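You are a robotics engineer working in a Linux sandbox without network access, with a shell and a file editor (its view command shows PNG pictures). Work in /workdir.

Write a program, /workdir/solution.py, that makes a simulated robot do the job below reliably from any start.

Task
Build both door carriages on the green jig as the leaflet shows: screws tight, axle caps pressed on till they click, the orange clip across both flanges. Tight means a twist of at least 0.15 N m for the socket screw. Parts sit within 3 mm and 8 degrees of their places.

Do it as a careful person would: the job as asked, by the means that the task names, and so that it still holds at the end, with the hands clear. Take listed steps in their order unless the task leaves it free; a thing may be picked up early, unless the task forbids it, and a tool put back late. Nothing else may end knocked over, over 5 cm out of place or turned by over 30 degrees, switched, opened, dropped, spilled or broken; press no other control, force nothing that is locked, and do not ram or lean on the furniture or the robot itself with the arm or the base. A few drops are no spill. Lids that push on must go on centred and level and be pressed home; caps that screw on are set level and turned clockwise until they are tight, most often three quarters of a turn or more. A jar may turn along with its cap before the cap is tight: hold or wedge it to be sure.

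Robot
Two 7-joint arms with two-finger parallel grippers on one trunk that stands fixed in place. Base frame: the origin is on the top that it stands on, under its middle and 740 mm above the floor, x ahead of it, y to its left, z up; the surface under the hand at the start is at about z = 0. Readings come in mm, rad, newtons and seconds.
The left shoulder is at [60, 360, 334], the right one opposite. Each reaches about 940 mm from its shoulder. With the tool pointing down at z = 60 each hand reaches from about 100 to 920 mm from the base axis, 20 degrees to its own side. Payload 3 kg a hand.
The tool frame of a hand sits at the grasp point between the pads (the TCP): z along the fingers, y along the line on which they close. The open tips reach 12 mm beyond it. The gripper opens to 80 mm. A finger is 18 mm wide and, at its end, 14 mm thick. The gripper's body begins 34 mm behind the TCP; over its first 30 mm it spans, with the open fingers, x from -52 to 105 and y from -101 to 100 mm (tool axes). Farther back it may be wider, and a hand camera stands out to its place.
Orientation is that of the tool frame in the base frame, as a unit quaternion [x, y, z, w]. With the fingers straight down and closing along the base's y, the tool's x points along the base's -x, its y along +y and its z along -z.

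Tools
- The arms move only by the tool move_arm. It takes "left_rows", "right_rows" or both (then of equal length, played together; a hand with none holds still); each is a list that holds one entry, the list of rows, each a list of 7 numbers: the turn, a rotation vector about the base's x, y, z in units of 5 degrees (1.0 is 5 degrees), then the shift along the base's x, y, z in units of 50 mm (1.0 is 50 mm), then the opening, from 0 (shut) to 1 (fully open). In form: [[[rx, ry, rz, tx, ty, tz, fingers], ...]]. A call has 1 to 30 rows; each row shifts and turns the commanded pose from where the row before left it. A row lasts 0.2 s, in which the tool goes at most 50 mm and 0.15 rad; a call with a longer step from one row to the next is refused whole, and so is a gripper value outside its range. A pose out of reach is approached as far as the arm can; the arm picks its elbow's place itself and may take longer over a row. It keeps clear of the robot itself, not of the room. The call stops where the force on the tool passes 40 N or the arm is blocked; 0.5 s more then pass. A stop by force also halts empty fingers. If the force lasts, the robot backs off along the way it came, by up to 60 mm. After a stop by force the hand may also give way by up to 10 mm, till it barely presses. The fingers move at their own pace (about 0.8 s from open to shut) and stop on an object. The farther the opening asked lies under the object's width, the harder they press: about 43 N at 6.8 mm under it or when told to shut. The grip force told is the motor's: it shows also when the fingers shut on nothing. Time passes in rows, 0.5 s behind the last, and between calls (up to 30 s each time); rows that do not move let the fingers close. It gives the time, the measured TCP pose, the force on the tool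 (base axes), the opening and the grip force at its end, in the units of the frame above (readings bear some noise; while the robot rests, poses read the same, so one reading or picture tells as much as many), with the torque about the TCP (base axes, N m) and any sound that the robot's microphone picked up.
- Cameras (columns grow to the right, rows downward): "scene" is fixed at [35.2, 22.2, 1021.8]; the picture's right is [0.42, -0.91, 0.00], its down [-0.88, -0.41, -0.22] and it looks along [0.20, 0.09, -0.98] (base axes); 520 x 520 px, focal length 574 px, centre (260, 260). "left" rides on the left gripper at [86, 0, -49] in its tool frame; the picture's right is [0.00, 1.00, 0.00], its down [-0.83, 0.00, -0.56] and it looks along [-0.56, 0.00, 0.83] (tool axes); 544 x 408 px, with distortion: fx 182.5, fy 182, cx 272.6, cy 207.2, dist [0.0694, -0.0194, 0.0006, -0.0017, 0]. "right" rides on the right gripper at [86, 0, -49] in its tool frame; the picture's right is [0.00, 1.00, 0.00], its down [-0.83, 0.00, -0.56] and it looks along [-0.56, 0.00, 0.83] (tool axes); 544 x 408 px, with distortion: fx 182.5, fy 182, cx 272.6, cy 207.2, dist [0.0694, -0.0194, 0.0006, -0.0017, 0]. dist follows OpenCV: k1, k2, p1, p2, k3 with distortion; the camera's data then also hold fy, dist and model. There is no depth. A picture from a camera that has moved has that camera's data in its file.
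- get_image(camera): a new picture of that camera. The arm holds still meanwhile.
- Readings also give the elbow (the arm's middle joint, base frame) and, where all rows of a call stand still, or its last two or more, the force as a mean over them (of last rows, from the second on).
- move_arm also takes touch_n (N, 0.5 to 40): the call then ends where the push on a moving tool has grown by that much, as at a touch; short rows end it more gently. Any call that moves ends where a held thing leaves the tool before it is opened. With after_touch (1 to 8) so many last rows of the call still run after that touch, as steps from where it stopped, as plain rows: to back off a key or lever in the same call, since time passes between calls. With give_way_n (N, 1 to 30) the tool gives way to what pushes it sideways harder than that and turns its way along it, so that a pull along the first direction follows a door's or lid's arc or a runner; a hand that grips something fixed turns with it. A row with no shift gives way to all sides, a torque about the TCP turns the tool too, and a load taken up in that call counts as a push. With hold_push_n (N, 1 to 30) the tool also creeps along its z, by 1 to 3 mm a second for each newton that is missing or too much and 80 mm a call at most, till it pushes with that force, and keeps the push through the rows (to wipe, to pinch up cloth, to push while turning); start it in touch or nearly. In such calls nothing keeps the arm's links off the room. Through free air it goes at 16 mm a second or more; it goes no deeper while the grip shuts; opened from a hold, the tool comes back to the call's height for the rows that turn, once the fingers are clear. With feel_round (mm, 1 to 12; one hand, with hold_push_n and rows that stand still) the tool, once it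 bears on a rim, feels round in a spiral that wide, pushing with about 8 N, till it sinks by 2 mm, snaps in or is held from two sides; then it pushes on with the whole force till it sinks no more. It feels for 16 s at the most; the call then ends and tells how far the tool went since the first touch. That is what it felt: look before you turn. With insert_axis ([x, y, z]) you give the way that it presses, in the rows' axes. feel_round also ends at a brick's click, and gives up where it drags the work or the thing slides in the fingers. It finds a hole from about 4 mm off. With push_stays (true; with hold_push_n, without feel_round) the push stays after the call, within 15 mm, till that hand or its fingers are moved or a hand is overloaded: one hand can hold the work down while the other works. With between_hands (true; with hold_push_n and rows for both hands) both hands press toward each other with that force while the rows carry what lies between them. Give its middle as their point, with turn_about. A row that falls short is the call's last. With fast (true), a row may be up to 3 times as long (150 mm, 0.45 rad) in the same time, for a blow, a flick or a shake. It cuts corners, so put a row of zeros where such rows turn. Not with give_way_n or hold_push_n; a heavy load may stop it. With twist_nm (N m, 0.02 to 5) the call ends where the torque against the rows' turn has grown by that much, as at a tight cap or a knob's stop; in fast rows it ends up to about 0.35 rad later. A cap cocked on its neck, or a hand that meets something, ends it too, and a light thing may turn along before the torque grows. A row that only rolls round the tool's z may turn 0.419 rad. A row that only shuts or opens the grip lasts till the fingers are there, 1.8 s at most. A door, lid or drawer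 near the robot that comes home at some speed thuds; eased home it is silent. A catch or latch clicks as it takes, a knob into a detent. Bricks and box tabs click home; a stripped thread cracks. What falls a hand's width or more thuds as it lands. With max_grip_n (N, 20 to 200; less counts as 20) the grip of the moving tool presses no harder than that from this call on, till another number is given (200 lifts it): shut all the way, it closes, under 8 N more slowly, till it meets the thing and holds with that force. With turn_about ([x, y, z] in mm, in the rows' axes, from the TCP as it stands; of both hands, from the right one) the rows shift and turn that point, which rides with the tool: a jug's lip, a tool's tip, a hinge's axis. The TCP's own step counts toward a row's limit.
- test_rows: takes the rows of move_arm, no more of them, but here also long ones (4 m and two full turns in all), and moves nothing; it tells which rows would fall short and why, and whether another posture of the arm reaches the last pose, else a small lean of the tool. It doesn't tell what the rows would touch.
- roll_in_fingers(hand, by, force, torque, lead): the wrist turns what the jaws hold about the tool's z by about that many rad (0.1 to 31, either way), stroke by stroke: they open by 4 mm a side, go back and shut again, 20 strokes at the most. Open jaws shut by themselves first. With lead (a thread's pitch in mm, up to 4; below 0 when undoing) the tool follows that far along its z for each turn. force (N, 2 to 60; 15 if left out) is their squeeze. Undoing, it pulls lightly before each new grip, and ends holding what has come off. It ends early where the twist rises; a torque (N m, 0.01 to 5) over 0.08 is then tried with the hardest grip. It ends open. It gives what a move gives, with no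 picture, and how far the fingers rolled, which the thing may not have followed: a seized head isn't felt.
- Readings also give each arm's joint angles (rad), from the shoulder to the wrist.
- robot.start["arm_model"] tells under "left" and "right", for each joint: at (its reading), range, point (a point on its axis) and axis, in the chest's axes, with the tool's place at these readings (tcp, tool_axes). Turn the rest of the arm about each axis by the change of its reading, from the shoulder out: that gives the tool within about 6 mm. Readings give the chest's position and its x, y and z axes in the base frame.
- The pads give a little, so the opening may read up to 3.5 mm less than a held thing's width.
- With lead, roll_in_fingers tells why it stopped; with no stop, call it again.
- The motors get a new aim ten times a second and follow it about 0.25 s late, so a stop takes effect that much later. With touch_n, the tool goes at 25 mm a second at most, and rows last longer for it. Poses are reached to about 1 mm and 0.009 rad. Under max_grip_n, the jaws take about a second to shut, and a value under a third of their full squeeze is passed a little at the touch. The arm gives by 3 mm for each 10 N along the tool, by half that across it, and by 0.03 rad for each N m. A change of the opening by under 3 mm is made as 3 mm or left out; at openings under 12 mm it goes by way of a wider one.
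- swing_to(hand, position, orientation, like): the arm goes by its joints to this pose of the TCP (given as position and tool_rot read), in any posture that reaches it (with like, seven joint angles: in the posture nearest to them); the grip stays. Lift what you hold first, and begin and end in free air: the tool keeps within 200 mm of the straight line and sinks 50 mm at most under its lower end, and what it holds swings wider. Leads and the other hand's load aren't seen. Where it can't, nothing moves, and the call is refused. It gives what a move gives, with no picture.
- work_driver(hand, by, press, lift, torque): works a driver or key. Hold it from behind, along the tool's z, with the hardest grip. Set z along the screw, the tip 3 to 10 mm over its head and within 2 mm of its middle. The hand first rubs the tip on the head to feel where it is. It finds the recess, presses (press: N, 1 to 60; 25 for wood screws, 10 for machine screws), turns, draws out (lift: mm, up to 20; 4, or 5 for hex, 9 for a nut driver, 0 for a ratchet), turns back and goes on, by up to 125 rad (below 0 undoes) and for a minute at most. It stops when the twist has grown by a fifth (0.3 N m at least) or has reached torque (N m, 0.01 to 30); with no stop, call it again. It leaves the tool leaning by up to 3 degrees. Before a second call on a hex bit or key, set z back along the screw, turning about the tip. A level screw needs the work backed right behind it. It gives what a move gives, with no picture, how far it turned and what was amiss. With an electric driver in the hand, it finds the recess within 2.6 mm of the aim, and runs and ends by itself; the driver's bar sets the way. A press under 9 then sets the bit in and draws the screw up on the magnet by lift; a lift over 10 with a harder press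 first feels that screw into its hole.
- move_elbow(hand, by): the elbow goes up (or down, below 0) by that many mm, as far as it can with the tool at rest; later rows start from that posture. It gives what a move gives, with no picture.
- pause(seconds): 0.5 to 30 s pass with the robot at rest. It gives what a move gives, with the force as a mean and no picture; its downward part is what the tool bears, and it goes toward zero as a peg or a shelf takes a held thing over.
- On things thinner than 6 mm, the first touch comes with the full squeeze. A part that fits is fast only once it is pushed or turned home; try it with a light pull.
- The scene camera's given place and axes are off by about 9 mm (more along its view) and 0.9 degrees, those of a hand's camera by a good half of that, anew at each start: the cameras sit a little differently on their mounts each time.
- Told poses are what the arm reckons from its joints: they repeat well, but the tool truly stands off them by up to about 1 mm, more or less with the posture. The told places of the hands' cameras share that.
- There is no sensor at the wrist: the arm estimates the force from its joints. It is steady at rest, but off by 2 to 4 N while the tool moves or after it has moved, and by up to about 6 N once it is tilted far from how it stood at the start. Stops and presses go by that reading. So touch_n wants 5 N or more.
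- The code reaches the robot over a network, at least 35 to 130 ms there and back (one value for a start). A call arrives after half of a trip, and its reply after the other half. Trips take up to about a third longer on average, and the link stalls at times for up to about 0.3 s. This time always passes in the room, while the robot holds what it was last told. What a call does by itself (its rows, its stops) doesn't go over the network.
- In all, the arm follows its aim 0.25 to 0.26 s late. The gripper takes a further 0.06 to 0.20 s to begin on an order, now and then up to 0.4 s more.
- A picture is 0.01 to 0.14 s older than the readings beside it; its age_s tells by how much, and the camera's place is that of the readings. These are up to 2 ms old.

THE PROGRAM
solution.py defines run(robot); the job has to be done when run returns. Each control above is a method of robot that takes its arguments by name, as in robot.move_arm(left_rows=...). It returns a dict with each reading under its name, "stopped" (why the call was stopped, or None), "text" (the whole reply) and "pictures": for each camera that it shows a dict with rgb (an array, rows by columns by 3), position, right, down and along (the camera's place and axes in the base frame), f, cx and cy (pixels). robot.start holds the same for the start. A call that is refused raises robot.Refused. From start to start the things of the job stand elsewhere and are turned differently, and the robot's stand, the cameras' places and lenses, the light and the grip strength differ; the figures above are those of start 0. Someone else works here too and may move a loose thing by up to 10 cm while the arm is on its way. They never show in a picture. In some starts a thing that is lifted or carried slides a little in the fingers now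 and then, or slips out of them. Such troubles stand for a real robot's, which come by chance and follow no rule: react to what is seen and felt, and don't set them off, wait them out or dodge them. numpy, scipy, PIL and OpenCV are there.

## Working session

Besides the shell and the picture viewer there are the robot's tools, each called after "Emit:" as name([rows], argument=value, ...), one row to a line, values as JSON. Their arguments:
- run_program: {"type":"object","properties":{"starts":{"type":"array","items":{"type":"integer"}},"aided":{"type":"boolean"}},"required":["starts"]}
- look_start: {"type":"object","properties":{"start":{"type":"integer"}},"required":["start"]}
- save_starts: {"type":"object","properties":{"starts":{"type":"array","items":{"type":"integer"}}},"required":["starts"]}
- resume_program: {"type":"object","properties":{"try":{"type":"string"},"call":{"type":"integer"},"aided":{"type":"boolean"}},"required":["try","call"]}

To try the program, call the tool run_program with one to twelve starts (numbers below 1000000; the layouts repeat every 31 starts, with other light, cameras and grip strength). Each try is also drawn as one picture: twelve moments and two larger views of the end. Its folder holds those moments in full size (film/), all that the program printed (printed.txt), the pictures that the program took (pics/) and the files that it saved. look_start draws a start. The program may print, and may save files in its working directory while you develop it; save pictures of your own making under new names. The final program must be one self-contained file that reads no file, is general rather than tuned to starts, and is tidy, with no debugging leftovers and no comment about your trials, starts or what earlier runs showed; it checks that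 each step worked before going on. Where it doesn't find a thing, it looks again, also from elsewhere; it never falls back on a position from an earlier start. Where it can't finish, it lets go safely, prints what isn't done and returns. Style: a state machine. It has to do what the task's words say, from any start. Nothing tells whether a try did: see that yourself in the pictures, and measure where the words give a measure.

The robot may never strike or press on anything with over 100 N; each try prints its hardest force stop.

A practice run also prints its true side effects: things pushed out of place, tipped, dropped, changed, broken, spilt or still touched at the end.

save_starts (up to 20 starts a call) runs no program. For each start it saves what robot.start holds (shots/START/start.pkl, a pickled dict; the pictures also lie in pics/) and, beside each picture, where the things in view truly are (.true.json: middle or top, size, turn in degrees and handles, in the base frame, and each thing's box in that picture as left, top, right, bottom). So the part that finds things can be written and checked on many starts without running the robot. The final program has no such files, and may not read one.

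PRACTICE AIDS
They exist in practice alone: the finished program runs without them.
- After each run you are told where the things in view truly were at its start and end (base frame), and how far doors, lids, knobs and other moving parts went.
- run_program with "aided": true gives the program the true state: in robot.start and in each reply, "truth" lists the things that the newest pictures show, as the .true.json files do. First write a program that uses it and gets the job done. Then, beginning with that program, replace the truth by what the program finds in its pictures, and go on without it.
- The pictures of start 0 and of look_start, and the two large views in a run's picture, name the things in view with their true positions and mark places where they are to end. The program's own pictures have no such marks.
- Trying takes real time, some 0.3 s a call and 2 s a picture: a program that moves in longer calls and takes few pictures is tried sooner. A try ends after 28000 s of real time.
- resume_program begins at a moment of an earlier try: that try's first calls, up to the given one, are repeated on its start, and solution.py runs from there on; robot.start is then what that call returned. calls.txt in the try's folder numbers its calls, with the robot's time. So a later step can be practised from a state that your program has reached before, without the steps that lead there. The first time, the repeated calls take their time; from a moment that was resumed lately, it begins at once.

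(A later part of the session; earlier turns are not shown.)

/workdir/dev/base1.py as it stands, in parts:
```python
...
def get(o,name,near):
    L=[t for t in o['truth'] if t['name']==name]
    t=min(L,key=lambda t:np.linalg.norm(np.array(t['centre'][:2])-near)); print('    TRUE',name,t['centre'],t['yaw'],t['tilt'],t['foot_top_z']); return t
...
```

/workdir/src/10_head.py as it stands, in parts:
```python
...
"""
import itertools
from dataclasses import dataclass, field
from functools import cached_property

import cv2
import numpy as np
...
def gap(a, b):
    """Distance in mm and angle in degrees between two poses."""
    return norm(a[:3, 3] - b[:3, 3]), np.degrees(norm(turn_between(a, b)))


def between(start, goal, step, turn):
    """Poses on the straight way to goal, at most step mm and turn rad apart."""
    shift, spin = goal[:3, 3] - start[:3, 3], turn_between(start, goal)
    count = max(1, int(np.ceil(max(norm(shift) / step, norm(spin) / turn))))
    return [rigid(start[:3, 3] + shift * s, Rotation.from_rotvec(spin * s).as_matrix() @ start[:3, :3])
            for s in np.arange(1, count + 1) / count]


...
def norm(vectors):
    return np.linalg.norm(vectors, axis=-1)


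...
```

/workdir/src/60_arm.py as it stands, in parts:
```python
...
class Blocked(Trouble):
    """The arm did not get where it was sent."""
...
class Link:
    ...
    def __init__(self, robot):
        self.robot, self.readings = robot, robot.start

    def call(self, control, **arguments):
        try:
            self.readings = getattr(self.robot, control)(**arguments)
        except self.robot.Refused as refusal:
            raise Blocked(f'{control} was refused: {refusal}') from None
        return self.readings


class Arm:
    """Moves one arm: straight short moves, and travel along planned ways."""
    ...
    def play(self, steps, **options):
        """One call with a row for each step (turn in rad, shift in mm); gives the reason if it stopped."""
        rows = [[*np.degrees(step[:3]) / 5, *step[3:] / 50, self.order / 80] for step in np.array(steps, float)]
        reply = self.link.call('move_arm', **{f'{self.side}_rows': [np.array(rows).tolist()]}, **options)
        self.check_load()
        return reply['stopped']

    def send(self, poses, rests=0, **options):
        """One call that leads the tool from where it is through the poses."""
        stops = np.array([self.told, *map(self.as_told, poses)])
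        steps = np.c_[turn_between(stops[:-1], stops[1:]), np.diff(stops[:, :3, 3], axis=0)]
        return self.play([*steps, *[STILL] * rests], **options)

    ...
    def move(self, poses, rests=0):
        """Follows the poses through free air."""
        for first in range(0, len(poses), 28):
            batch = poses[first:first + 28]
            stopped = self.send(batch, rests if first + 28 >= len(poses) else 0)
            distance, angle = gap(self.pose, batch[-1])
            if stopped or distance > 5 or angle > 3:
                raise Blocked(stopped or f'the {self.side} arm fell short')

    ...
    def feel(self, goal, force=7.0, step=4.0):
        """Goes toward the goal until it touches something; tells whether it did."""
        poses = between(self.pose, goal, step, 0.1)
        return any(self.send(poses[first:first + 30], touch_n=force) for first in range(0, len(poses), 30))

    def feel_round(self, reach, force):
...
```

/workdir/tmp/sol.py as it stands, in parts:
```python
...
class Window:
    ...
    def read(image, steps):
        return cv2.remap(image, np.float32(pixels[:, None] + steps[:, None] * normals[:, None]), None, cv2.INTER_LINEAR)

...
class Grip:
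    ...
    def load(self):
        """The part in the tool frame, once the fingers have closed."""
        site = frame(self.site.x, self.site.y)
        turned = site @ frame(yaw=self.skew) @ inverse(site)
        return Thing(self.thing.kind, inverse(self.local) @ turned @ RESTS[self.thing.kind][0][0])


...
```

```bash
cd /workdir; cat dev/data.py dev/why.py dev/lay.py dev/base1.py dev/survey0.py; cat tmp/t7.py tmp/t9.py tmp/t10.py tmp/t6.py
```

```text
import pickle,numpy as np,glob,sys,cv2,time
def load(*names):
    g={}
    src=''.join(open(f).read() for f in sorted(glob.glob('/workdir/src/*.py')) if not names or any(n in f for n in names))
    open('/workdir/tmp/sol.py','w').write(src); sys.path.insert(0,'/workdir/tmp'); import sol; return sol
def survey(k):
    st,L=pickle.load(open(f'/workdir/runs/022_start{k}/survey.pkl','rb'))
    T={}
    for h,o,r in L:
        for t in o['truth']: T[(t['name'],tuple(t['centre']))]=t
    return st,L,list(T.values())
def grid(ims,cols,fn='/workdir/tmp/a.png',rgb=True):
    ims=list(ims)
    while len(ims)%cols: ims.append(0*ims[0])
    im=np.vstack([np.hstack(ims[i:i+cols]) for i in range(0,len(ims),cols)])
    cv2.imwrite(fn,im[...,::-1] if rgb and im.ndim==3 else im)
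def views_of(S,L,cams=None):
    cams=cams or {s:S.Camera() for s in('right','left')}
    V=[]
    for h,o,r in L:
        tool=S.rigid(r[h+'_position'],S.Rotation.from_quat(r[h+'_tool_rot']).as_matrix())
        v=S.View(cams[h],o['pictures'][h],tool,r[h+'_opening']); v.side=h; V.append(v)
    return cams,V
def calibrated(S,k):
    st,L,T=survey(k); out=pickle.load(open('/workdir/tmp/cal.pkl','rb'))
    cams={s:S.Camera() for s in('right','left')}
    for s,c in cams.items(): c.__dict__.update(out[k,s])
    return st,views_of(S,L,cams)[1],T
def truth_things(S,T):
    K={'roller bracket':S.BRACKET,'anti-jump block':S.BLOCK,'door wheel':S.WHEEL,'pair clip':S.CLIP,'axle cap':S.CAP,'socket screw':S.SCREW,'hex key':S.KEY,'screw holder':S.HOLDER}
    out=[]
    for t in T:
        if t['name'] not in K: continue
        k=K[t['name']]; x,y,z=t['centre']
        if k is S.SCREW: P=S.frame(x,y,z)@S.frame(z=-13)
        else: P=S.frame(x,y,0 if k is S.KEY else t['foot_top_z'][0],t['yaw'])
        out.append(S.Thing(k,P))
    return out
import numpy as np
from sol import *
def why(room,arm,q,opening,load=None,skip=()):
    """limiting pairs for one posture"""
    poses,limbs=arm.chain.limbs(q[None]); small,palm=room.hand_balls(opening,load); hand=np.vstack([small,palm])
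    c=np.concatenate([carry(poses,hand[:,:3]),limbs[:,:,:3]],1)[0]; r=np.r_[hand[:,3],limbs[0,:,3]+5]
    def nm(i): return 'finger' if i<len(small) else f'palm{hand[i,:3].round().tolist()}' if i<len(hand) else f'limb{i-len(hand)}'
    out=[]
    d=c[len(small):,2]-r[len(small):]; out.append((d.min(),'table',nm(len(small)+d.argmin())))
    for t in room.things+room.body+[o.foot for o in room.arms]:
        if t in skip: continue
        d=t.distance(c)-r
        if t is arm.foot: d[len(hand):len(hand)+16]=99
        out.append((d.min(),t.kind.name,nm(d.argmin())))
    P=slice(len(small),len(hand)); ap=norm(c[P,None]-limbs[0,None,:9,:3])-r[P,None]-limbs[0,:9,3]; out.append((ap.min()-16,'self',nm(len(small)+np.unravel_index(ap.argmin(),ap.shape)[0])))
    for o in room.arms:
        if o is not arm:
            b=o.balls(o.parking); ap=norm(c[len(small):,None]-b[:,:3])-r[len(small):,None]-b[:,3]; i,j=np.unravel_index(ap.argmin(),ap.shape); out.append((ap.min()-15,f'other{j}',nm(len(small)+i)))
    return [(round(float(d),1),a,b) for d,a,b in sorted(out)[:2]]
import json,glob,numpy as np,cv2,pickle
def layout(k):
    seen={}
    for f in glob.glob(f'/workdir/shots/{k}/pics/*.true.json'):
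        for t in json.load(open(f))['things']:
            seen[(t['name'],tuple(t['centre']))]=t
    return list(seen.values())
if __name__=='__main__':
    ims=[]
    col={'roller bracket':(150,150,150),'anti-jump block':(255,80,0),'door wheel':(255,255,255),'axle cap':(0,0,255),'socket screw':(0,0,0),'pair clip':(0,140,255)}
    S=0.42
    def px(x,y): return (int((760-y)*S),int((780-x)*S))
    for k in range(12):
        im=np.full((int(900*S),int(1520*S),3),(130,170,190),np.uint8)
        for y in(-360,360): cv2.circle(im,px(60,y),int(74*S),(230,230,230),-1); cv2.circle(im,px(60,y),int(260*S),(90,90,90),1)
        cv2.circle(im,px(0,0),int(50*S),(60,60,60),-1)
        L=layout(k)
        for t in L:
            c=t['centre'];s=t['size'];a=np.radians(t['yaw']);R=np.array([[np.cos(a),-np.sin(a)],[np.sin(a),np.cos(a)]])
            P=np.array([[1,1],[1,-1],[-1,-1],[-1,1]])*np.array(s[:2])/2@R.T+c[:2]
            cv2.fillPoly(im,[np.array([px(*p) for p in P])],col.get(t['name'],(0,200,200)))
        cv2.putText(im,f'{k} n={len(L)}',(5,15),0,0.5,(0,0,0),1); ims.append(cv2.copyMakeBorder(im,1,1,1,1,0))
        print(k,[(t['name'],t['centre'],t['yaw']) for t in L if t['name'] not in col], [(t['centre'],t['tilt']) for t in L if t['name'] in col and (t['foot_top_z'][0]>1 or (t['tilt']>1 and t['tilt']!=79))])
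    cv2.imwrite('/workdir/tmp/a.png',np.vstack([np.hstack(ims[i:i+3]) for i in range(0,12,3)]))
import numpy as np, pickle, time, os, sys
from scipy.spatial.transform import Rotation as Rot
LOG=[]
def down(yaw=0.0, pitch=0.0):
    return Rot.from_euler('z',yaw,degrees=True)*Rot.from_euler('y',pitch,degrees=True)*Rot.from_quat([0,1,0,0])
class A:
    def __init__(s,robot,h,op=None):
        s.r=robot; s.h=h; s.last=robot.start
        if h+'_position' not in s.last: s.last=robot.pause(seconds=0.5)
        s.op=s.last[h+'_opening'] if op is None else op; s.sync()
    def pose(s):
        return np.array(s.last[s.h+'_position'],float), Rot.from_quat(s.last[s.h+'_tool_rot'])
    def sync(s): s.p,s.R=s.pose()
    def rep(s,tag):
        l=s.last;h=s.h; p,R=s.pose()
        extra=[x for x in l['text'].split('\n') if not x.startswith(('left_','right_','chest','clock','right joints','left joints'))]; extra=[e[:90] for e in extra if not e.startswith(('stops so far','hardest press'))]
        print(f"{l['clock']:6.1f} {tag}: aim",np.round(s.p,1),'at',l[h+'_position'],'dR',np.round(np.degrees((R*s.R.inv()).as_rotvec()),2),'F',l[h+'_wrist_force'],'T',l[h+'_wrist_torque'],'op',l[h+'_opening'],l[h+'_finger_force'],extra)
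    def go(s,p=None,rot=None,op=None,step=45,hold=0,rstep=0.14,tag='go',press=False,**kw):
        if p is None: p=s.p
        if rot is None: rot=s.R
        if op is not None: s.op=op
        d=np.array(p,float)-s.p; rv=(rot*s.R.inv()).as_rotvec()
        n=max(1,int(np.ceil(max(np.linalg.norm(d)/step,np.linalg.norm(rv)/rstep))))
        o=min(1,max(0,s.op/80))
        rows=[list(np.degrees(rv)/5/n)+list(d/50/n)+[o]]*n+[[0]*6+[o]]*hold
        s.p=np.array(p,float); s.R=rot
        for k in range(0,len(rows),30):
            s.last=s.r.move_arm(**{s.h+'_rows':[rows[k:k+30]]},**kw)
            s.rep(tag)
            if s.last['stopped']: s.sync(); break
        if np.linalg.norm(s.pose()[0]-s.p)>3 and not press: print('   SHORT',s.last[s.h+'_joint angles']); s.sync()
        if 'hold_push_n' in kw or 'give_way_n' in kw: s.sync()
        return s.last
    def test(s,p,rot):
        d=np.array(p,float)-s.p; rv=(rot*s.R.inv()).as_rotvec()
        t=time.time(); o=s.r.test_rows(**{s.h+'_rows':[[list(np.degrees(rv)/5)+list(d/50)+[1]]]}); print('TEST',p,round(time.time()-t,2),o); return o
    def rel(s,d,**kw): return s.go(s.p+np.array(d),**kw)
    def pic(s,tag='',c=None):
        c=c or s.h
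        o=s.r.get_image(camera=c)
        LOG.append((tag,c,o,s.last)); pickle.dump(LOG,open('log.pkl','wb'))
        return o
def truth(o,name):
    for t in o['truth']:
        if t['name']==name: print('   ',name,t['centre'],t['yaw'],t['tilt'])
sys.path.insert(0,'/workdir/dev')
from kin0 import Kin
def ik(a,p,R,j7=None):
    st=pickle.load(open('/workdir/shots/0/start.pkl','rb')); k=Kin(st['arm_model'][a.h],np.array(st['chest position'])); sg=1 if a.h=='right' else -1
    az=np.arctan2(p[1]-k.pt[0][1],p[0]-60); x=R.as_matrix()[:,1]; yaw=np.arctan2(-x[0],x[1]); j=sg*(az-yaw); j=(j+0.785+np.pi)%(2*np.pi)-np.pi-0.785
    q=np.array([sg*az,.4,0,2.2,0,.7,j])
    for _ in range(200):
        M,P,Ax=k.fk(q); J=np.vstack([np.cross(Ax,M[:3,3]-P).T/1000,Ax.T]); e=np.r_[(p-M[:3,3])/1000,Rot.from_matrix(R.as_matrix()@M[:3,:3].T).as_rotvec()]
        Ji=J.T@np.linalg.inv(J@J.T+1e-4*np.eye(6)); q=np.clip(q+0.3*(Ji@e+(np.eye(7)-Ji@J)@(-q*[0,0,1,0,.3,0,0])),k.rng[:,0],k.rng[:,1])
    return q
def swing(a,p,R):
    q=ik(a,np.array(p,float),R); t=time.time()
    a.last=a.r.swing_to(hand=a.h,position=[float(x) for x in p],orientation=R.as_quat().tolist(),like=q.tolist()); a.p=np.array(p,float);a.R=R; a.rep('swing %.1fs'%(time.time()-t)); print('    q',q.round(2),a.last[a.h+'_joint angles'])

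J=np.array([265.0,79.25])
def onjig(b,x,y): return J+[1+y,-(b+x)]
def get(o,name,near):
    L=[t for t in o['truth'] if t['name']==name]
    t=min(L,key=lambda t:np.linalg.norm(np.array(t['centre'][:2])-near)); print('    TRUE',name,t['centre'],t['yaw'],t['tilt'],t['foot_top_z']); return t
def u(a): return np.array([np.cos(np.radians(a)),np.sin(np.radians(a))])
def say(a,tag,t):
    l=a.last; print(tag,l['clock'],np.round(a.pose()[0]-np.r_[t,0],1),'F',l[a.h+'_wrist_force'],l[a.h+'_opening'],[x[:90] for x in l['text'].split('\n') if not x.startswith(('left_','right_','chest','clock','stops so','right joints','left joints'))])
def pick(a,name,g,yaw,z,op,off=lambda t:0,dy=None):
    for k in range(3):
        t=get(a.pic('pre'),name,g); g2=np.array(t['centre'][:2])+off(t)
        if k and np.linalg.norm(g2-g)<1.5: break
        g=g2; a.go([*g,60],down(yaw if dy is None else t['yaw']+dy),op=op,hold=3)
    a.go([*g,z],step=20,hold=1); a.go(op=0); say(a,'grip',g); a.go([*g,80],step=20)
    assert a.last[a.h+'_opening']>2
import pickle,time
UNSEEN=[Thing(Kind('unseen',[Box((-100,-800,0),(800,800,108))]),frame()),Thing(Kind('unseen',[Box((0,-600,-300),(400,700,310))]),frame(470,0,0,pitch=27))]
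VIEWS=[(270,-560,190,-45,25),(380,-590,200,-20,15),(420,-380,200,0,15),(330,-290,190,15,25),(400,-200,140,-50,5),(400,-80,200,0,15),(360,-60,135,170,0),(330,-110,130,85,0),(160,-100,190,65,25),(290,50,180,110,20)]
def run(robot):
    link=Link(robot); room=Room(); arms=[Arm(link,room,s) for s in ('right','left')]
    room.things=list(UNSEEN); log=[]
    for a in arms:
        p=a.pose
        if p[0,3]>430: a.line(shifted(p,[430-p[0,3],0,max(0,310-p[2,3])]),40)
    n=[0]; sw=Arm.swing
    def swing(s,*k): n[0]+=1; sw(s,*k)
    Arm.swing=swing
    arms[1].park()
    for a in arms:
        for x,y,z,yaw,tilt in VIEWS:
            try: a.travel(tool_frame(x,y*a.sign,z,yaw*a.sign,tilt))
            except Trouble as e: print('trouble',a.side,x,y,e); continue
            o=robot.get_image(camera=a.side); log.append((a.side,o,link.readings))
        a.park()
    print(link.readings['clock'],n[0])
    pickle.dump((robot.start,log),open('survey.pkl','wb'))
exec(open('/workdir/tmp/t6.py').read().split('for k in map')[0])
from why import why
def setup(k):
    st,V,T=calibrated(S,k)
    class R: start=dict(st)
    link=Link(R); room=Room(); arms=[Arm(link,room,s) for s in ('right','left')]
    room.learn_fixtures(V)
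    for v in V: room.observe(v)
    def put(a,q):
        P=a.chain.forward(q[None])[0][0]; link.readings[a.side+'_joint angles']=q; link.readings[a.side+'_position']=P[:3,3]; link.readings[a.side+'_tool_rot']=Rotation.from_matrix(P[:3,:3]).as_quat()
    for a in arms: put(a,a.parking)
    return room,arms,Planner(room),put
if __name__=='__main__':
  for k in (0,1,6):
    room,arms,pl,put=setup(k); places=lay_out(room.jig)
    for p in places[:4]: p.part=Thing(p.kind,p.seat); room.fitted.append(p.part)
    room.loose=[]
    site,local,skew,c=next(ways_to_hold(SCREW,True)); load=Grip(arms[0],Thing(SCREW,frame()),site,local,0,20,0).load
    for p in places[4:6]:
        poses=np.array([p.seat@frame(yaw=t)@inverse(load.pose) for t in range(0,360,30)])
        for a in arms:
            q,fine=a.chain.solve(shifted(poses,4.2*UP)); qh,fh=a.chain.solve(shifted(poses,p.hover*UP),q); c=room.clearance(a,q,19.5)
            print(k,p.seat[:2,3],a.side,' '.join(f'{round(heading(P@frame(pitch=180)))}:{"x" if not f else "h" if not g else round(x,1)}' for P,f,g,x in zip(poses,fine,fh,c)),pl.seating(a,load,13,p)[:2])
    print(poses[0,2,3],[why(room,a,q[i],19.5) for i in range(0,12,3)])
exec(open('/workdir/tmp/t7.py').read().split("if __name__")[0])
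for k in range(12):
    room,arms,pl,put=setup(k); places=lay_out(room.jig); out=[]
    for t in list(room.loose):
        res=[]
        for full in (0,1):
            n=[p.kind for p in places].index(t.kind); cnt=sum(p.kind is t.kind for p in places)
            room.fitted=[Thing(p.kind,p.seat) for p in places[:n+cnt-1]] if full else []
            g=pl.grips(t,True); h=g or pl.grips(t,False)
            res.append((('D' if g else 'S')+f'{h[0].arm.side[0]}{tiltof(h[0].pose)}/{h[0].cost:.0f}') if h else 'X')
        if res[1][0]!='D' or int(res[1].split('/')[1])>6: out.append(f'{t.kind.name}{t.middle[:2]} {res[0]} {res[1]}')
    print(k,' | '.join(out),flush=True)
exec(open('/workdir/tmp/t7.py').read().split("if __name__")[0])
np.set_printoptions(precision=2)
for k,xy in ((0,(171,407)),(1,(220,-496)),(2,(421,-421)),(5,(185,-376)),(11,(119,-261)),(4,(144,262)),(0,(112,-17))):
    room,arms,pl,put=setup(k); t=min(room.loose,key=lambda t:norm(t.middle[:2]-xy)); print(k,t.kind.name,t.middle,round(heading(t.pose)))
    if k==0 and xy[0]==171: print(arms[0].chain.low,arms[0].chain.high,arms[1].chain.low,arms[1].chain.high)
    P=[];W=[]
    for site in SITES[t.kind]:
      for flip in (0,180):
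        for skew in ((0,) if not t.kind.period and t.kind is not SCREW else (0,-20,20,-35,35)):
          for tilt in range(-40,71,5):
            l=np.radians(tilt); h=max(site.height,1.2+TIP*np.cos(l)+9*abs(np.sin(l)))+max(0,tilt-52)*.9
            P.append(ground_frame(t)@frame(site.x,site.y,h,site.yaw+flip+skew)@tool_frame(PINCH*np.sin(l),0,0,0,tilt)); W.append((site.width+10+abs(skew)/2,skew))
    P=np.array(P); W=np.array(W)
    for a in arms:
        res=[]
        for sw in (0,-.5,.5,-1,1):
            q,fine=a.chain.solve(P,swivel=sw); qh,fh=a.chain.solve(backed_off(P,35),q,swivel=sw)
            for w in set(W[:,0]):
                I=np.flatnonzero(fine&(W[:,0]==w))
                if len(I): res+=[(c,i,sw,q[i],fh[i],w) for c,i in zip(room.clearance(a,q[I],w,skip=[t]),I)]
        res.sort(key=lambda r:-r[0]); print('  ',a.side,len(res),'ok',sum(r[0]>=0 for r in res))
        for c,i,sw,q,fh,w in res[:3]: print('      yaw',round(heading(P[i]@frame(pitch=180))),'tilt',tiltof(P[i]),'skew',W[i,1],'sw',sw,fh,q,why(room,a,q,w,skip=[t]))
import sys; sys.path.insert(0,'/workdir/dev')
from data import *
S=load(); np.set_printoptions(suppress=True,linewidth=200,precision=0)
from sol import *
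def tiltof(p): return round(float(np.degrees(np.arcsin(p[2,0]))))
for k in map(int,sys.argv[1:]) if sys.argv[1:] else range(12):
    st,V,T=calibrated(S,k); t0=time.time()
    class R: start=dict(st)
    link=Link(R); room=Room(); arms=[Arm(link,room,s) for s in ('right','left')]
    room.learn_fixtures(V)
    for v in V: room.observe(v)
    def put(a,q):
        P=a.chain.forward(q[None])[0][0]; link.readings[a.side+'_joint angles']=q; link.readings[a.side+'_position']=P[:3,3]; link.readings[a.side+'_tool_rot']=Rotation.from_matrix(P[:3,:3]).as_quat()
    for a in arms: put(a,a.parking)
    pl=Planner(room); out=[]; t0=time.time()
    def use(a,q):
        for b in arms: put(b,q if b is a else b.parking)
        room.working=a
    for place in lay_out(room.jig):
        txt=place.kind.name[:3]+':'
        for n in range(4):
            parts=[t for t in room.loose if t.kind is place.kind]
            if not parts: txt+='none'; break
            gs=[g for g in (pl.direct(t,place) for t in parts) if g]
            if gs:
                g=min(gs,key=lambda g:g.cost); use(g.arm,g.posture); room.loose.remove(g.thing)
                c,turn,q=pl.seating(g.arm,g.load,g.site.width,place); use(g.arm,q)
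                txt+=f'{g.arm.side[0]}{tiltof(g.pose)}/{g.cost:.0f}'; break
            gs=[g for t in parts for g in pl.grips(t,False)[:1]]
            if not gs:
                o=pl.in_the_way(parts[0]); txt+=f'BLOCKED{parts[0].middle} by {o and o.kind.name} '
                if o is None: break
                gs=pl.grips(o,False)[:1]
            g=min(gs,key=lambda g:g.cost); use(g.arm,g.posture); room.loose.remove(g.thing)
            pl2=place if g.thing.kind is place.kind else [p for p in lay_out(room.jig) if p.kind is g.thing.kind][-1]
            P,q=pl.free_spot(g.arm,g.load,g.site.width,pl2); use(g.arm,q); t=Thing(g.thing.kind,P@g.load.pose); room.loose.append(t)
            txt+=f'[{g.arm.side[0]}{tiltof(g.pose)}s{g.skew}/{g.cost:.0f} {g.thing.middle[:2]}>{t.middle[:2]}]'
        place.part=Thing(place.kind,shifted(place.seat,-4*UP*(place.kind is SCREW))); room.fitted.append(place.part); out.append(txt)
    print(k,round(time.time()-t0),room.jig.middle[:2],' '.join(out),flush=True)
```

View /workdir/start0/pics/000_scene.png

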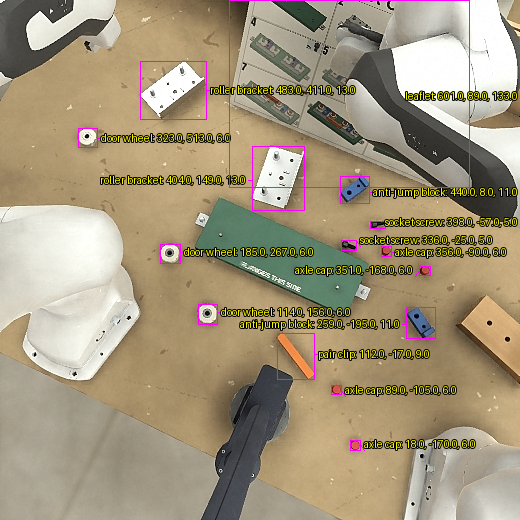

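```bash
cd /workdir; grep -rh "heard" runs/*/printed.txt | cut -c1-260 | head -8; grep -rhoE "stopped[^']{0,120}" runs/*/printed.txt | sort | uniq -c | sort -rn | head; cat runs/024*/calls.txt | head -5; grep -n -A28 "def tighten\|twist_nm" tmp/*.py | head -60
```

```text
press 329.1 [ 0.3  0.2 51. ] F [-1.7, -2.9, 20.3] 14.8 ['heard: snap']
heard: snap
     58 stopped
      6 stopped in row 5 (right hand): the force on the tool changed by as much as was asked; the commanded pose now lies on the row
      5 stopped in row 4 (left hand): the force on the tool changed by as much as was asked; the c
      4 stopped in row 7 (right hand): the force on the tool changed by as much as was asked; the 
      4 stopped in row 6 (right hand): the force on the tool changed by as much as was asked; the commanded pose now lies on the row
      3 stopped in row 5 (right hand): the force on the tool changed by as much as was asked; the 
      3 stopped in row 15 (right hand): the force on the tool changed by as much as was asked; the commanded pose now lies on the row
      3 stopped in row 11 (right hand): the force on the tool changed by as much as was asked; the
      2 stopped: the jaws are shut, and hold nothing
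      2 stopped: the grip shut on nothing
1 1.4 s move_arm
2 6.3 s swing_to
3 7.6 s move_arm
4 8.8 s move_arm
5 9.8 s move_arm
```

```bash
cd /workdir; grep -rhoE "stopped.{0,260}" runs/*/printed.txt | sed -E 's/[0-9]+/N/g' | sort | uniq -c | sort -rn | cut -c1-300 | head -30; ls runs; grep -l "twist\|torque" runs/*/printed.txt
```

```text
     49 stopped', 'text', 'taken', 'truth', 'pictures']
      9 stopped in row N (right hand): the force on the tool changed by as much as was asked; the commanded pose now lies on the row's line, as far along as the tool got"]
      9 stopped in row N (right hand): the force on the tool changed by as much as was asked; the commanded pose now lies on the row's line, as far along as t"]
      9 stopped in row N (right hand): the force on the tool changed by as much as was asked; the ']
      8 stopped in row N (left hand): the force on the tool changed by as much as was asked; the c']
      5 stopped in row N (right hand): the torque grew by the amount asked; th
      3 stopped': None, 'text': 'every row is in reach', 'every row is in reach': '', 'truth': [{'name': 'roller bracket', 'centre': [N.N, N.N, N.N], 'size': [N.N, N.N, N.N], 'yaw': N.N, 'tilt': N, 'foot_top_z': [N.N, N.N]}, {'name': 'anti-jump block', 'centre': [N
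      3 stopped in row N (right hand): the force on the tool passed its limit at N N (the readings are from after the stop); the commanded pose is now the me']
      3 stopped in row N (right hand): the force on the tool changed by as much as was asked; the']
      3 stopped in row N (right hand): the arm was blocked (hand on something outside); the commanded pose is now the measured one']
      2 stopped in row N (right hand): the held thing left the tool; the commanded pose is now the']
      2 stopped in row N (left hand): the force on the tool changed by as much as was asked; the ']
      2 stopped in row N (left hand): it sank and bears again, or is held from two sides; the comm']
      1 stopped: the jaws are shut, and hold nothing']
      1 stopped: the jaws are shut, and hold nothing
      1 stopped: the grip shut on nothing']
      1 stopped: the grip shut on nothing
      1 stopped: the force on the tool passed its limit at N N (the readings are from after the stop); the commanded pose is now the measured one
      1 stopped: the force on the tool passed its limit at N N (the readings are from after the s', 'fingers rolled: N.N', 'strokes: N']
      1 stopped': None, 'text': 'right hand would fall short: row N (row N: the arm would meet the other arm; short by N.N mm and N.N rad; no clear posture reaches the last pose from here; it does with the tool turned by [N.N, N.N, N.N] rad about the base axes)', 'rig
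      1 stopped': None, 'text': 'right hand would fall short: row N (row N: joint N at its end (N is at the shoulder); short by N.N mm and N.N rad; no clear posture reaches the last pose from here)', 'right hand would fall short': 'row N (row N: joint N at its end (N is at
      1 stopped': None, 'text': "right hand would fall short: row N (row N: the arm would meet the robot's body; short by N.N mm and N.N rad; no clear posture reaches the last pose from here; it does with the tool turned by [-N.N, N.N, N.N] rad about the base axes)", 'r
      1 stopped': 'the jaws are shut, and hold nothing', 'clock': N.N, 'stops so far': 'N, the hardest at N N', 'fingers rolled': N.N, 'strokes': N, 'pictures': {}}
      1 stopped': 'the grip shut on nothing', 'clock': N.N, 'stops so far': 'N, the hardest at N N', 'fingers rolled': N.N, 'strokes': N, 'pictures': {}}
      1 stopped': 'the force on the tool passed its limit at N N (the readings are from after the stop); the commanded pose is now the measured one', 'clock': N.N, 'stops so far': 'N, the hardest at N N', 'fingers rolled': N.N, 'strokes': N, 'pictures': {}}
      1 stopped in row N (right hand): the torque grew by the amount asked; the commanded pose is  []
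      1 stopped in row N (right hand): the force on the tool passed its limit at N N (the readings are from after the stop); the commanded pose is now the measured one']
      1 stopped in row N (right hand): the force on the tool passed its limit at N N (the reading']
      1 stopped in row N (right hand): the force on the tool changed by as much as was asked; the commanded pose now lies on the row's line, as far along as "]
      1 stopped in row N (right hand): the arm was blocked (forearm on something outside); the commanded pose is now the measured one']
002_start1
003_start0
004_start0
005_start0
006_start0
007_start0
008_start0
009_start0
010_start0
010_start31
011_start31
012_start31
013_start31
014_start31
015_start31
016_start31
017_start31
018_start31
019_start31
020_start31
021_start1
022_start0
022_start1
022_start10
022_start11
022_start2
022_start3
022_start4
022_start5
022_start6
022_start7
022_start8
022_start9
023_start31
024_start31
runs/003_start0/printed.txt
runs/014_start31/printed.txt
runs/015_start31/printed.txt
runs/016_start31/printed.txt
runs/019_start31/printed.txt
```

```bash
cd /workdir; tail -30 runs/019_start31/printed.txt | cut -c1-260; echo; tail -22 runs/016_start31/printed.txt | cut -c1-260; cat solution.py | tail -50
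```

```text
    q [ 0.58 -0.03  0.    2.89 -0.    0.29 -0.99] [0.75, -0.03, -0.173, 2.885, -0.01, 0.284, -0.981]
    TRUE axle cap [351.0, -168.0, 6.0] 144.0 0 [0.0, 12.0]
    TRUE axle cap [351.0, -168.0, 6.0] 144.0 0 [0.0, 12.0]
grip 307.6 [ 0.2  0.1 14.4] F [1.4, -0.3, -1.2] 14.8 []
    TRUE axle cap [282.0, -33.0, 71.0] 144.0 0 [65.0, 77.0]
    TRUE axle cap [285.0, -33.0, 53.0] 144.0 0 [47.0, 59.0]
   touch 3 313.8 [ 3.2 -0.6 58. ] F [0.5, 0.6, 0.3] 14.8 ['stopped in row 5 (right hand): the force on the tool changed by as much as was asked; the ']
    TRUE axle cap [284.0, -32.0, 53.0] 144.0 0 [47.0, 59.0]
   touch 2 316.9 [ 1.1  0.8 57.4] F [1.2, 0.8, 0.6] 14.8 ['stopped in row 7 (right hand): the force on the tool changed by as much as was asked; the ']
    TRUE axle cap [284.0, -33.0, 52.0] 144.0 0 [46.0, 58.0]
   touch 1.5 319.7 [ 2.2 -0.5 58. ] F [0.8, 1.0, 0.4] 14.8 ['stopped in row 5 (right hand): the force on the tool changed by as much as was asked; the ']
    TRUE axle cap [283.0, -32.0, 52.0] 144.0 0 [46.0, 58.0]
   touch 1 322.9 [ 1.   0.6 57.2] F [-0.5, 0.8, -0.7] 14.8 ['stopped in row 7 (right hand): the force on the tool changed by as much as was asked; the ']
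    TRUE axle cap [282.0, -33.0, 53.0] 144.0 0 [47.0, 59.0]
   touch 0 325.6 [ 0.1 -0.5 57.9] F [1.4, 0.3, 0.5] 14.8 ['stopped in row 5 (right hand): the force on the tool changed by as much as was asked; the ']
   SHORT [0.97, 0.246, 0.003, 2.714, 0.003, 0.176, -0.599]
press 329.1 [ 0.3  0.2 51. ] F [-1.7, -2.9, 20.3] 14.8 ['heard: snap']
    TRUE axle cap [282.0, -32.0, 43.0] 144.0 0 [36.0, 49.0]
st_force: [-1.7, -2.9, 20.3]
right_wrist_torque: [0.04, 0.09, 0.05]
right_opening: 14.8
right_finger_force: 39.3
right_joint angles: [0.97, 0.246, 0.003, 2.714, 0.003, 0.176, -0.599]
right_elbow: [148.9, -230.0, 620.2]
right joints allow a turn about the tool's z of: [3.491, -3.84]
chest position: [-0.2, 0.1, 334.0]
chest axes: [[1.0, 0.0, 0.0002], [0.0, 1.0, 0.0], [-0.0002, 0.0, 1.0]]
heard: snap
   SHORT [0.962, 0.126, 0.012, 2.737, 0.003, 0.272, -0.599]
    TRUE axle cap [282.0, -32.0, 43.0] 144.0 0 [37.0, 49.0]

0.15 0.14 0 1.1 [260.4, 5.3, 50.2] 29 T 0.03 -0.07 11.5 stopped in row 3 (right hand): the torque grew by the amount asked; th
0.2 0.14 0 2.3 [259.1, 4.6, 50.4] 1 T 0.01 -0.11 11.9 stopped in row 6 (right hand): the torque grew by the amount asked; th
0.25 0.14 0 2.6 [259.6, 4.8, 50.4] 1 T -0.04 -0.07 11.9 stopped in row 6 (right hand): the torque grew by the amount asked; th
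0.3 0.14 0 3.4 [259.8, 5.2, 50.3] -40 T 0.01 0.03 11.5 
0.25 0.35 0 1.2 [259.2, 5.1, 50.3] 10 T -0.1 -0.05 11.5 stopped in row 3 (right hand): the torque grew by the amount asked; th
0.3 0.14 0 2.0 [259.9, 4.5, 52.7] 13 T -0.01 0.2 10.4 stopped in row 5 (right hand): the torque grew by the amount asked; th
0.1 0.14 19 3.1 [260.0, 3.8, 50.2] -40 T 0.03 0.07 18.7 
0.15 0.14 19 3.5 [259.8, 5.4, 50.2] -40 T -0.04 0.09 18.7 
0.2 0.14 19 2.6 [259.4, 4.2, 50.3] -40 T 0.1 0.03 18.7 
0.15 0.35 19 1.8 [259.3, 4.6, 50.1] -40 T -0.02 -0.01 18.7 
0.2 0.35 19 1.5 [259.4, 4.3, 50.0] -40 T 0.05 0.05 18.7 
    TRUE socket screw [260.0, 5.0, 31.0] -132.0 0 [18.0, 44.0]
0.25 [[0.2, -0.2, -0.2], [0.1, -0.5, 0.8], [0.8, 0.2, 0.2], [0.4, -0.0, 0.0], [0.1, -0.4, -0.2], [0.4, 0.2, 0.5], [0.1, -0.1, 0.2], [-0.2, -0.3, 0.0]]
-0.25 [[0.1, -0.1, 0.2], [0.3, 0.2, 0.5], [0.6, 0.4, 0.8], [0.4, -0.2, 0.2], [0.6, 0.2, 0.5], [0.2, -0.0, 0.9], [0.6, 0.2, 1.2], [0.7, 0.2, 0.0]]
grip [[0.6, 0.2, 0.3], [0.6, 0.2, 0.6], [0.7, 0.2, 0.4], [0.7, 0.2, 0.7], [0.7, 0.2, 1.0], [0.8, 0.2, 0.2]]
twist [[0.8, 0.2, 0.5], [0.6, 0.5, 0.8], [0.6, 0.7, 1.1], [0.4, 0.3, 0.5], [0.5, 0.3, 0.6], [0.7, 0.5, 0.2]]
roll [[0.7, 0.5, 0.4], [0.5, 0.3, 0.5], [0.8, 0.5, 0.9], [0.4, 0.0, 0.1], [0.8, 0.0, 0.5], [0.4, 0.0, 0.4]]
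        LOG.append((tag,c,o,s.last)); pickle.dump(LOG,open('log.pkl','wb'))
        return o
def truth(o,name):
    for t in o['truth']:
        if t['name']==name: print('   ',name,t['centre'],t['yaw'],t['tilt'])
sys.path.insert(0,'/workdir/dev')
from kin0 import Kin
def ik(a,p,R,j7=None):
    st=pickle.load(open('/workdir/shots/0/start.pkl','rb')); k=Kin(st['arm_model'][a.h],np.array(st['chest position'])); sg=1 if a.h=='right' else -1
    az=np.arctan2(p[1]-k.pt[0][1],p[0]-60); x=R.as_matrix()[:,1]; yaw=np.arctan2(-x[0],x[1]); j=sg*(az-yaw); j=(j+0.785+np.pi)%(2*np.pi)-np.pi-0.785
    q=np.array([sg*az,.4,0,2.2,0,.7,j])
    for _ in range(200):
        M,P,Ax=k.fk(q); J=np.vstack([np.cross(Ax,M[:3,3]-P).T/1000,Ax.T]); e=np.r_[(p-M[:3,3])/1000,Rot.from_matrix(R.as_matrix()@M[:3,:3].T).as_rotvec()]
        Ji=J.T@np.linalg.inv(J@J.T+1e-4*np.eye(6)); q=np.clip(q+0.3*(Ji@e+(np.eye(7)-Ji@J)@(-q*[0,0,1,0,.3,0,0])),k.rng[:,0],k.rng[:,1])
    return q
def swing(a,p,R):
    q=ik(a,np.array(p,float),R); t=time.time()
    a.last=a.r.swing_to(hand=a.h,position=[float(x) for x in p],orientation=R.as_quat().tolist(),like=q.tolist()); a.p=np.array(p,float);a.R=R; a.rep('swing %.1fs'%(time.time()-t)); print('    q',q.round(2),a.last[a.h+'_joint angles'])

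J=np.array([265.0,79.25])
def onjig(b,x,y): return J+[1+y,-(b+x)]
def get(o,name,near):
    L=[t for t in o['truth'] if t['name']==name]
    t=min(L,key=lambda t:np.linalg.norm(np.array(t['centre'][:2])-near)); print('    TRUE',name,t['centre'],t['yaw'],t['tilt'],t['foot_top_z']); return t
def u(a): return np.array([np.cos(np.radians(a)),np.sin(np.radians(a))])
def say(a,tag,t):
    l=a.last; print(tag,l['clock'],np.round(a.pose()[0]-np.r_[t,0],1),'F',l[a.h+'_wrist_force'],l[a.h+'_opening'],[x[:90] for x in l['text'].split('\n') if not x.startswith(('left_','right_','chest','clock','stops so','right joints','left joints'))])
def pick(a,name,g,yaw,z,op,off=lambda t:0,dy=None):
    for k in range(3):
        t=get(a.pic('pre'),name,g); g2=np.array(t['centre'][:2])+off(t)
        if k and np.linalg.norm(g2-g)<1.5: break
        g=g2; a.go([*g,60],down(yaw if dy is None else t['yaw']+dy),op=op,hold=3)
    a.go([*g,z],step=20,hold=1); a.go(op=0); say(a,'grip',g); a.go([*g,80],step=20)
    assert a.last[a.h+'_opening']>2
def run(robot):
    a=A(robot,'right',op=30); rep=a.rep; a.rep=lambda t:None
    a.go(op=30); a.rel([0,0,80]); a.go([230,-20,150])
    g=np.array([112.,-17])
    swing(a,[200,-17,120],down(215)); say(a,'hover',g)
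    a.go([*g,60],op=40,hold=2); say(a,'hover',g); get(a.pic('pre'),'pair clip',g)
    a.go([*g,16],step=20,hold=1); say(a,'down',g); a.go(op=0); say(a,'grip',g); get(a.pic('grip'),'pair clip',g); a.go([*g,70],step=20)
    T=np.array([235.3,80])
    a.go([*T,90],hold=2); a.go([*T,90],down(270),hold=2); o=a.pic('over'); t=get(o,'pair clip',T); say(a,'over',T)
    e=np.array(t['centre'][:2])-a.pose()[0][:2]
    a.go([*(T-e),65],hold=2); o=a.pic('over2'); t=get(o,'pair clip',T); say(a,'over',T)
    a.go([*(T-e),40],step=2,touch_n=6); say(a,'touch',T);  t=get(a.pic('t'),'pair clip',T)
    a.go([*a.p[:2],36],step=1,touch_n=15,press=True); say(a,'press',T);  t=get(a.pic('t'),'pair clip',T); a.sync()
    a.go([*a.p[:2],36],step=1,touch_n=20,press=True); say(a,'press',T);  t=get(a.pic('t'),'pair clip',T); a.sync()
    a.go(op=30); a.rel([0,0,50]); get(a.pic('after'),'pair clip',T)
    a.go([260,79,100],down(220,10),hold=2); a.pic('after2')
```

```bash
cd /workdir; df -h . | tail -1; du -sh runs; ls runs/024_start31 runs/024_start31/pics; cat runs/024_start31/pics/*right.json | head -30 | tr -d '\n ' | cut -c1-600
python - <<'E'
import re
p='/workdir/src/60_arm.py'; s=open(p).read()
s=s.replace('''        self.robot, self.readings = robot, robot.start

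    def call(self, control, **arguments):
        try:
            self.readings = getattr(self.robot, control)(**arguments)
        except self.robot.Refused as refusal:
            raise Blocked(f'{control} was refused: {refusal}') from None
        return self.readings
''','''        self.robot, self.readings = robot, robot.start
        self.clicks = 0                         # how many have been heard so far

    def call(self, control, **arguments):
        try:
            self.readings = getattr(self.robot, control)(**arguments)
        except self.robot.Refused as refusal:
            raise Blocked(f'{control} was refused: {refusal}') from None
        self.clicks += any(sound in str(self.readings.get('heard')) for sound in ('snap', 'click'))
        return self.readings
''')
s=s.replace('''            distance, angle = gap(self.pose, batch[-1])
            if stopped or distance > 5 or angle > 3:
''','''            if not stopped and 4 < gap(self.pose, batch[-1])[0] < 12:
                stopped = self.send(between(self.pose, batch[-1], 12, 0.12), 1)
            distance, angle = gap(self.pose, batch[-1])
            if stopped or distance > 4 or angle > 3:
''')
s=s.replace('''        """Goes toward the goal until it touches something; tells whether it did."""
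        poses = between(self.pose, goal, step, 0.1)
        return any(self.send(poses[first:first + 30], touch_n=force) for first in range(0, len(poses), 30))
''','''        """Goes toward the goal until something pushes back with that force, and leaves no push on it."""
        poses = between(self.pose, goal, step, 0.1)
        if not any(self.send(poses[first:first + 30], touch_n=force) for first in range(0, len(poses), 30)):
            lag = (self.pose - goal)[:3, 3]
            if 1.5 < norm(lag) < 15:
                self.play([(0, 0, 0, *lag)])
''')
open(p,'w').write(s)
p='/workdir/src/10_head.py'; s=open(p).read()
s=s.replace('''import itertools
from dataclasses import dataclass, field
from functools''','''import itertools
from collections import Counter
from dataclasses import dataclass
from enum import Enum, auto
from functools''')
open(p,'w').write(s)
E
python - <<'E'
import pickle
L=pickle.load(open('/workdir/runs/019_start31/log.pkl','rb'))
for tag,c,o,l in L[-1:]: print({k:v for k,v in l.items() if k not in('truth','pictures','text')}); print(o.keys())
E
```

```text
/dev/vda        252G  2.0G   80G   3% /
601M	runs
runs/024_start31:
calls.txt
film
film.png
log.pkl
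pics
printed.txt
solution.py

runs/024_start31/pics:
297_right.json
297_right.png
300_right.json
300_right.png
305_right.json
305_right.png
307_right.json
307_right.png
309_right.json
309_right.png
311_right.json
311_right.png
313_right.json
313_right.png
316_right.json
316_right.png
318_right.json
318_right.png
{"position":[181.8,32.1,108.6],"right":[0.5761,-0.8174,-0.0002],"down":[-0.6752,-0.4759,0.5636],"along":[-0.4607,-0.3247,-0.8261],"f":182.5,"cx":272.6,"cy":207.2,"fy":182.0,"dist":[0.0694,-0.0194,0.0006,-0.0017,0],"model":"radial","age_s":0.048}{"position":[181.6,32.5,64.3],"right":[0.5757,-0.8177,-0.0004],"down":[-0.6753,-0.4756,0.5638],"along":[-0.4612,-0.3243,-0.826],"f":182.5,"cx":272.6,"cy":207.2,"fy":182.0,"dist":[0.0694,-0.0194,0.0006,-0.0017,0],"model":"radial","age_s":0.048}{"position":[235.3,165.7,139.1],"right":[1.0,-0.0054,0.0023],"down":[-0.0058,-0.8285,0.56],"along":[-0.0012,-0.5
{'stopped': None, 'clock': 331.5, 'left_position': [379.4, 350.2, 200.0], 'left_tool_rot': [0.709, 0.705, -0.008, -0.006], 'left_wrist_force': [0.8, -3.0, 1.0], 'left_wrist_torque': [0.25, 0.05, -0.02], 'left_opening': 39.6, 'left_finger_force': 0.1, 'left_joint angles': [-0.412, -0.531, 0.52, 2.916, 0.382, 0.754, -1.82], 'left_elbow': [-13.9, 283.1, 643.0], 'right_position': [282.0, -32.5, 84.2], 'right_tool_rot': [-0.706, 0.708, 0.002, 0.003], 'right_wrist_force': [1.6, 2.0, -0.5], 'right_wrist_torque': [-0.11, 0.13, 0.05], 'right_opening': 23.8, 'right_finger_force': 0.2, 'right_joint angles': [0.962, 0.126, 0.012, 2.737, 0.003, 0.272, -0.599], 'right_elbow': [129.0, -260.0, 636.9], "right joints allow a turn about the tool's z of": [2.793, -3.84], 'chest position': [-0.1, 0.1, 334.0], 'chest axes': [[1.0, 0.0, 0.0], [0.0, 1.0, 0.0], [0.0, 0.0, 1.0]]}
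dict_keys(['stopped', 'text', 'taken', 'truth', 'pictures'])
```

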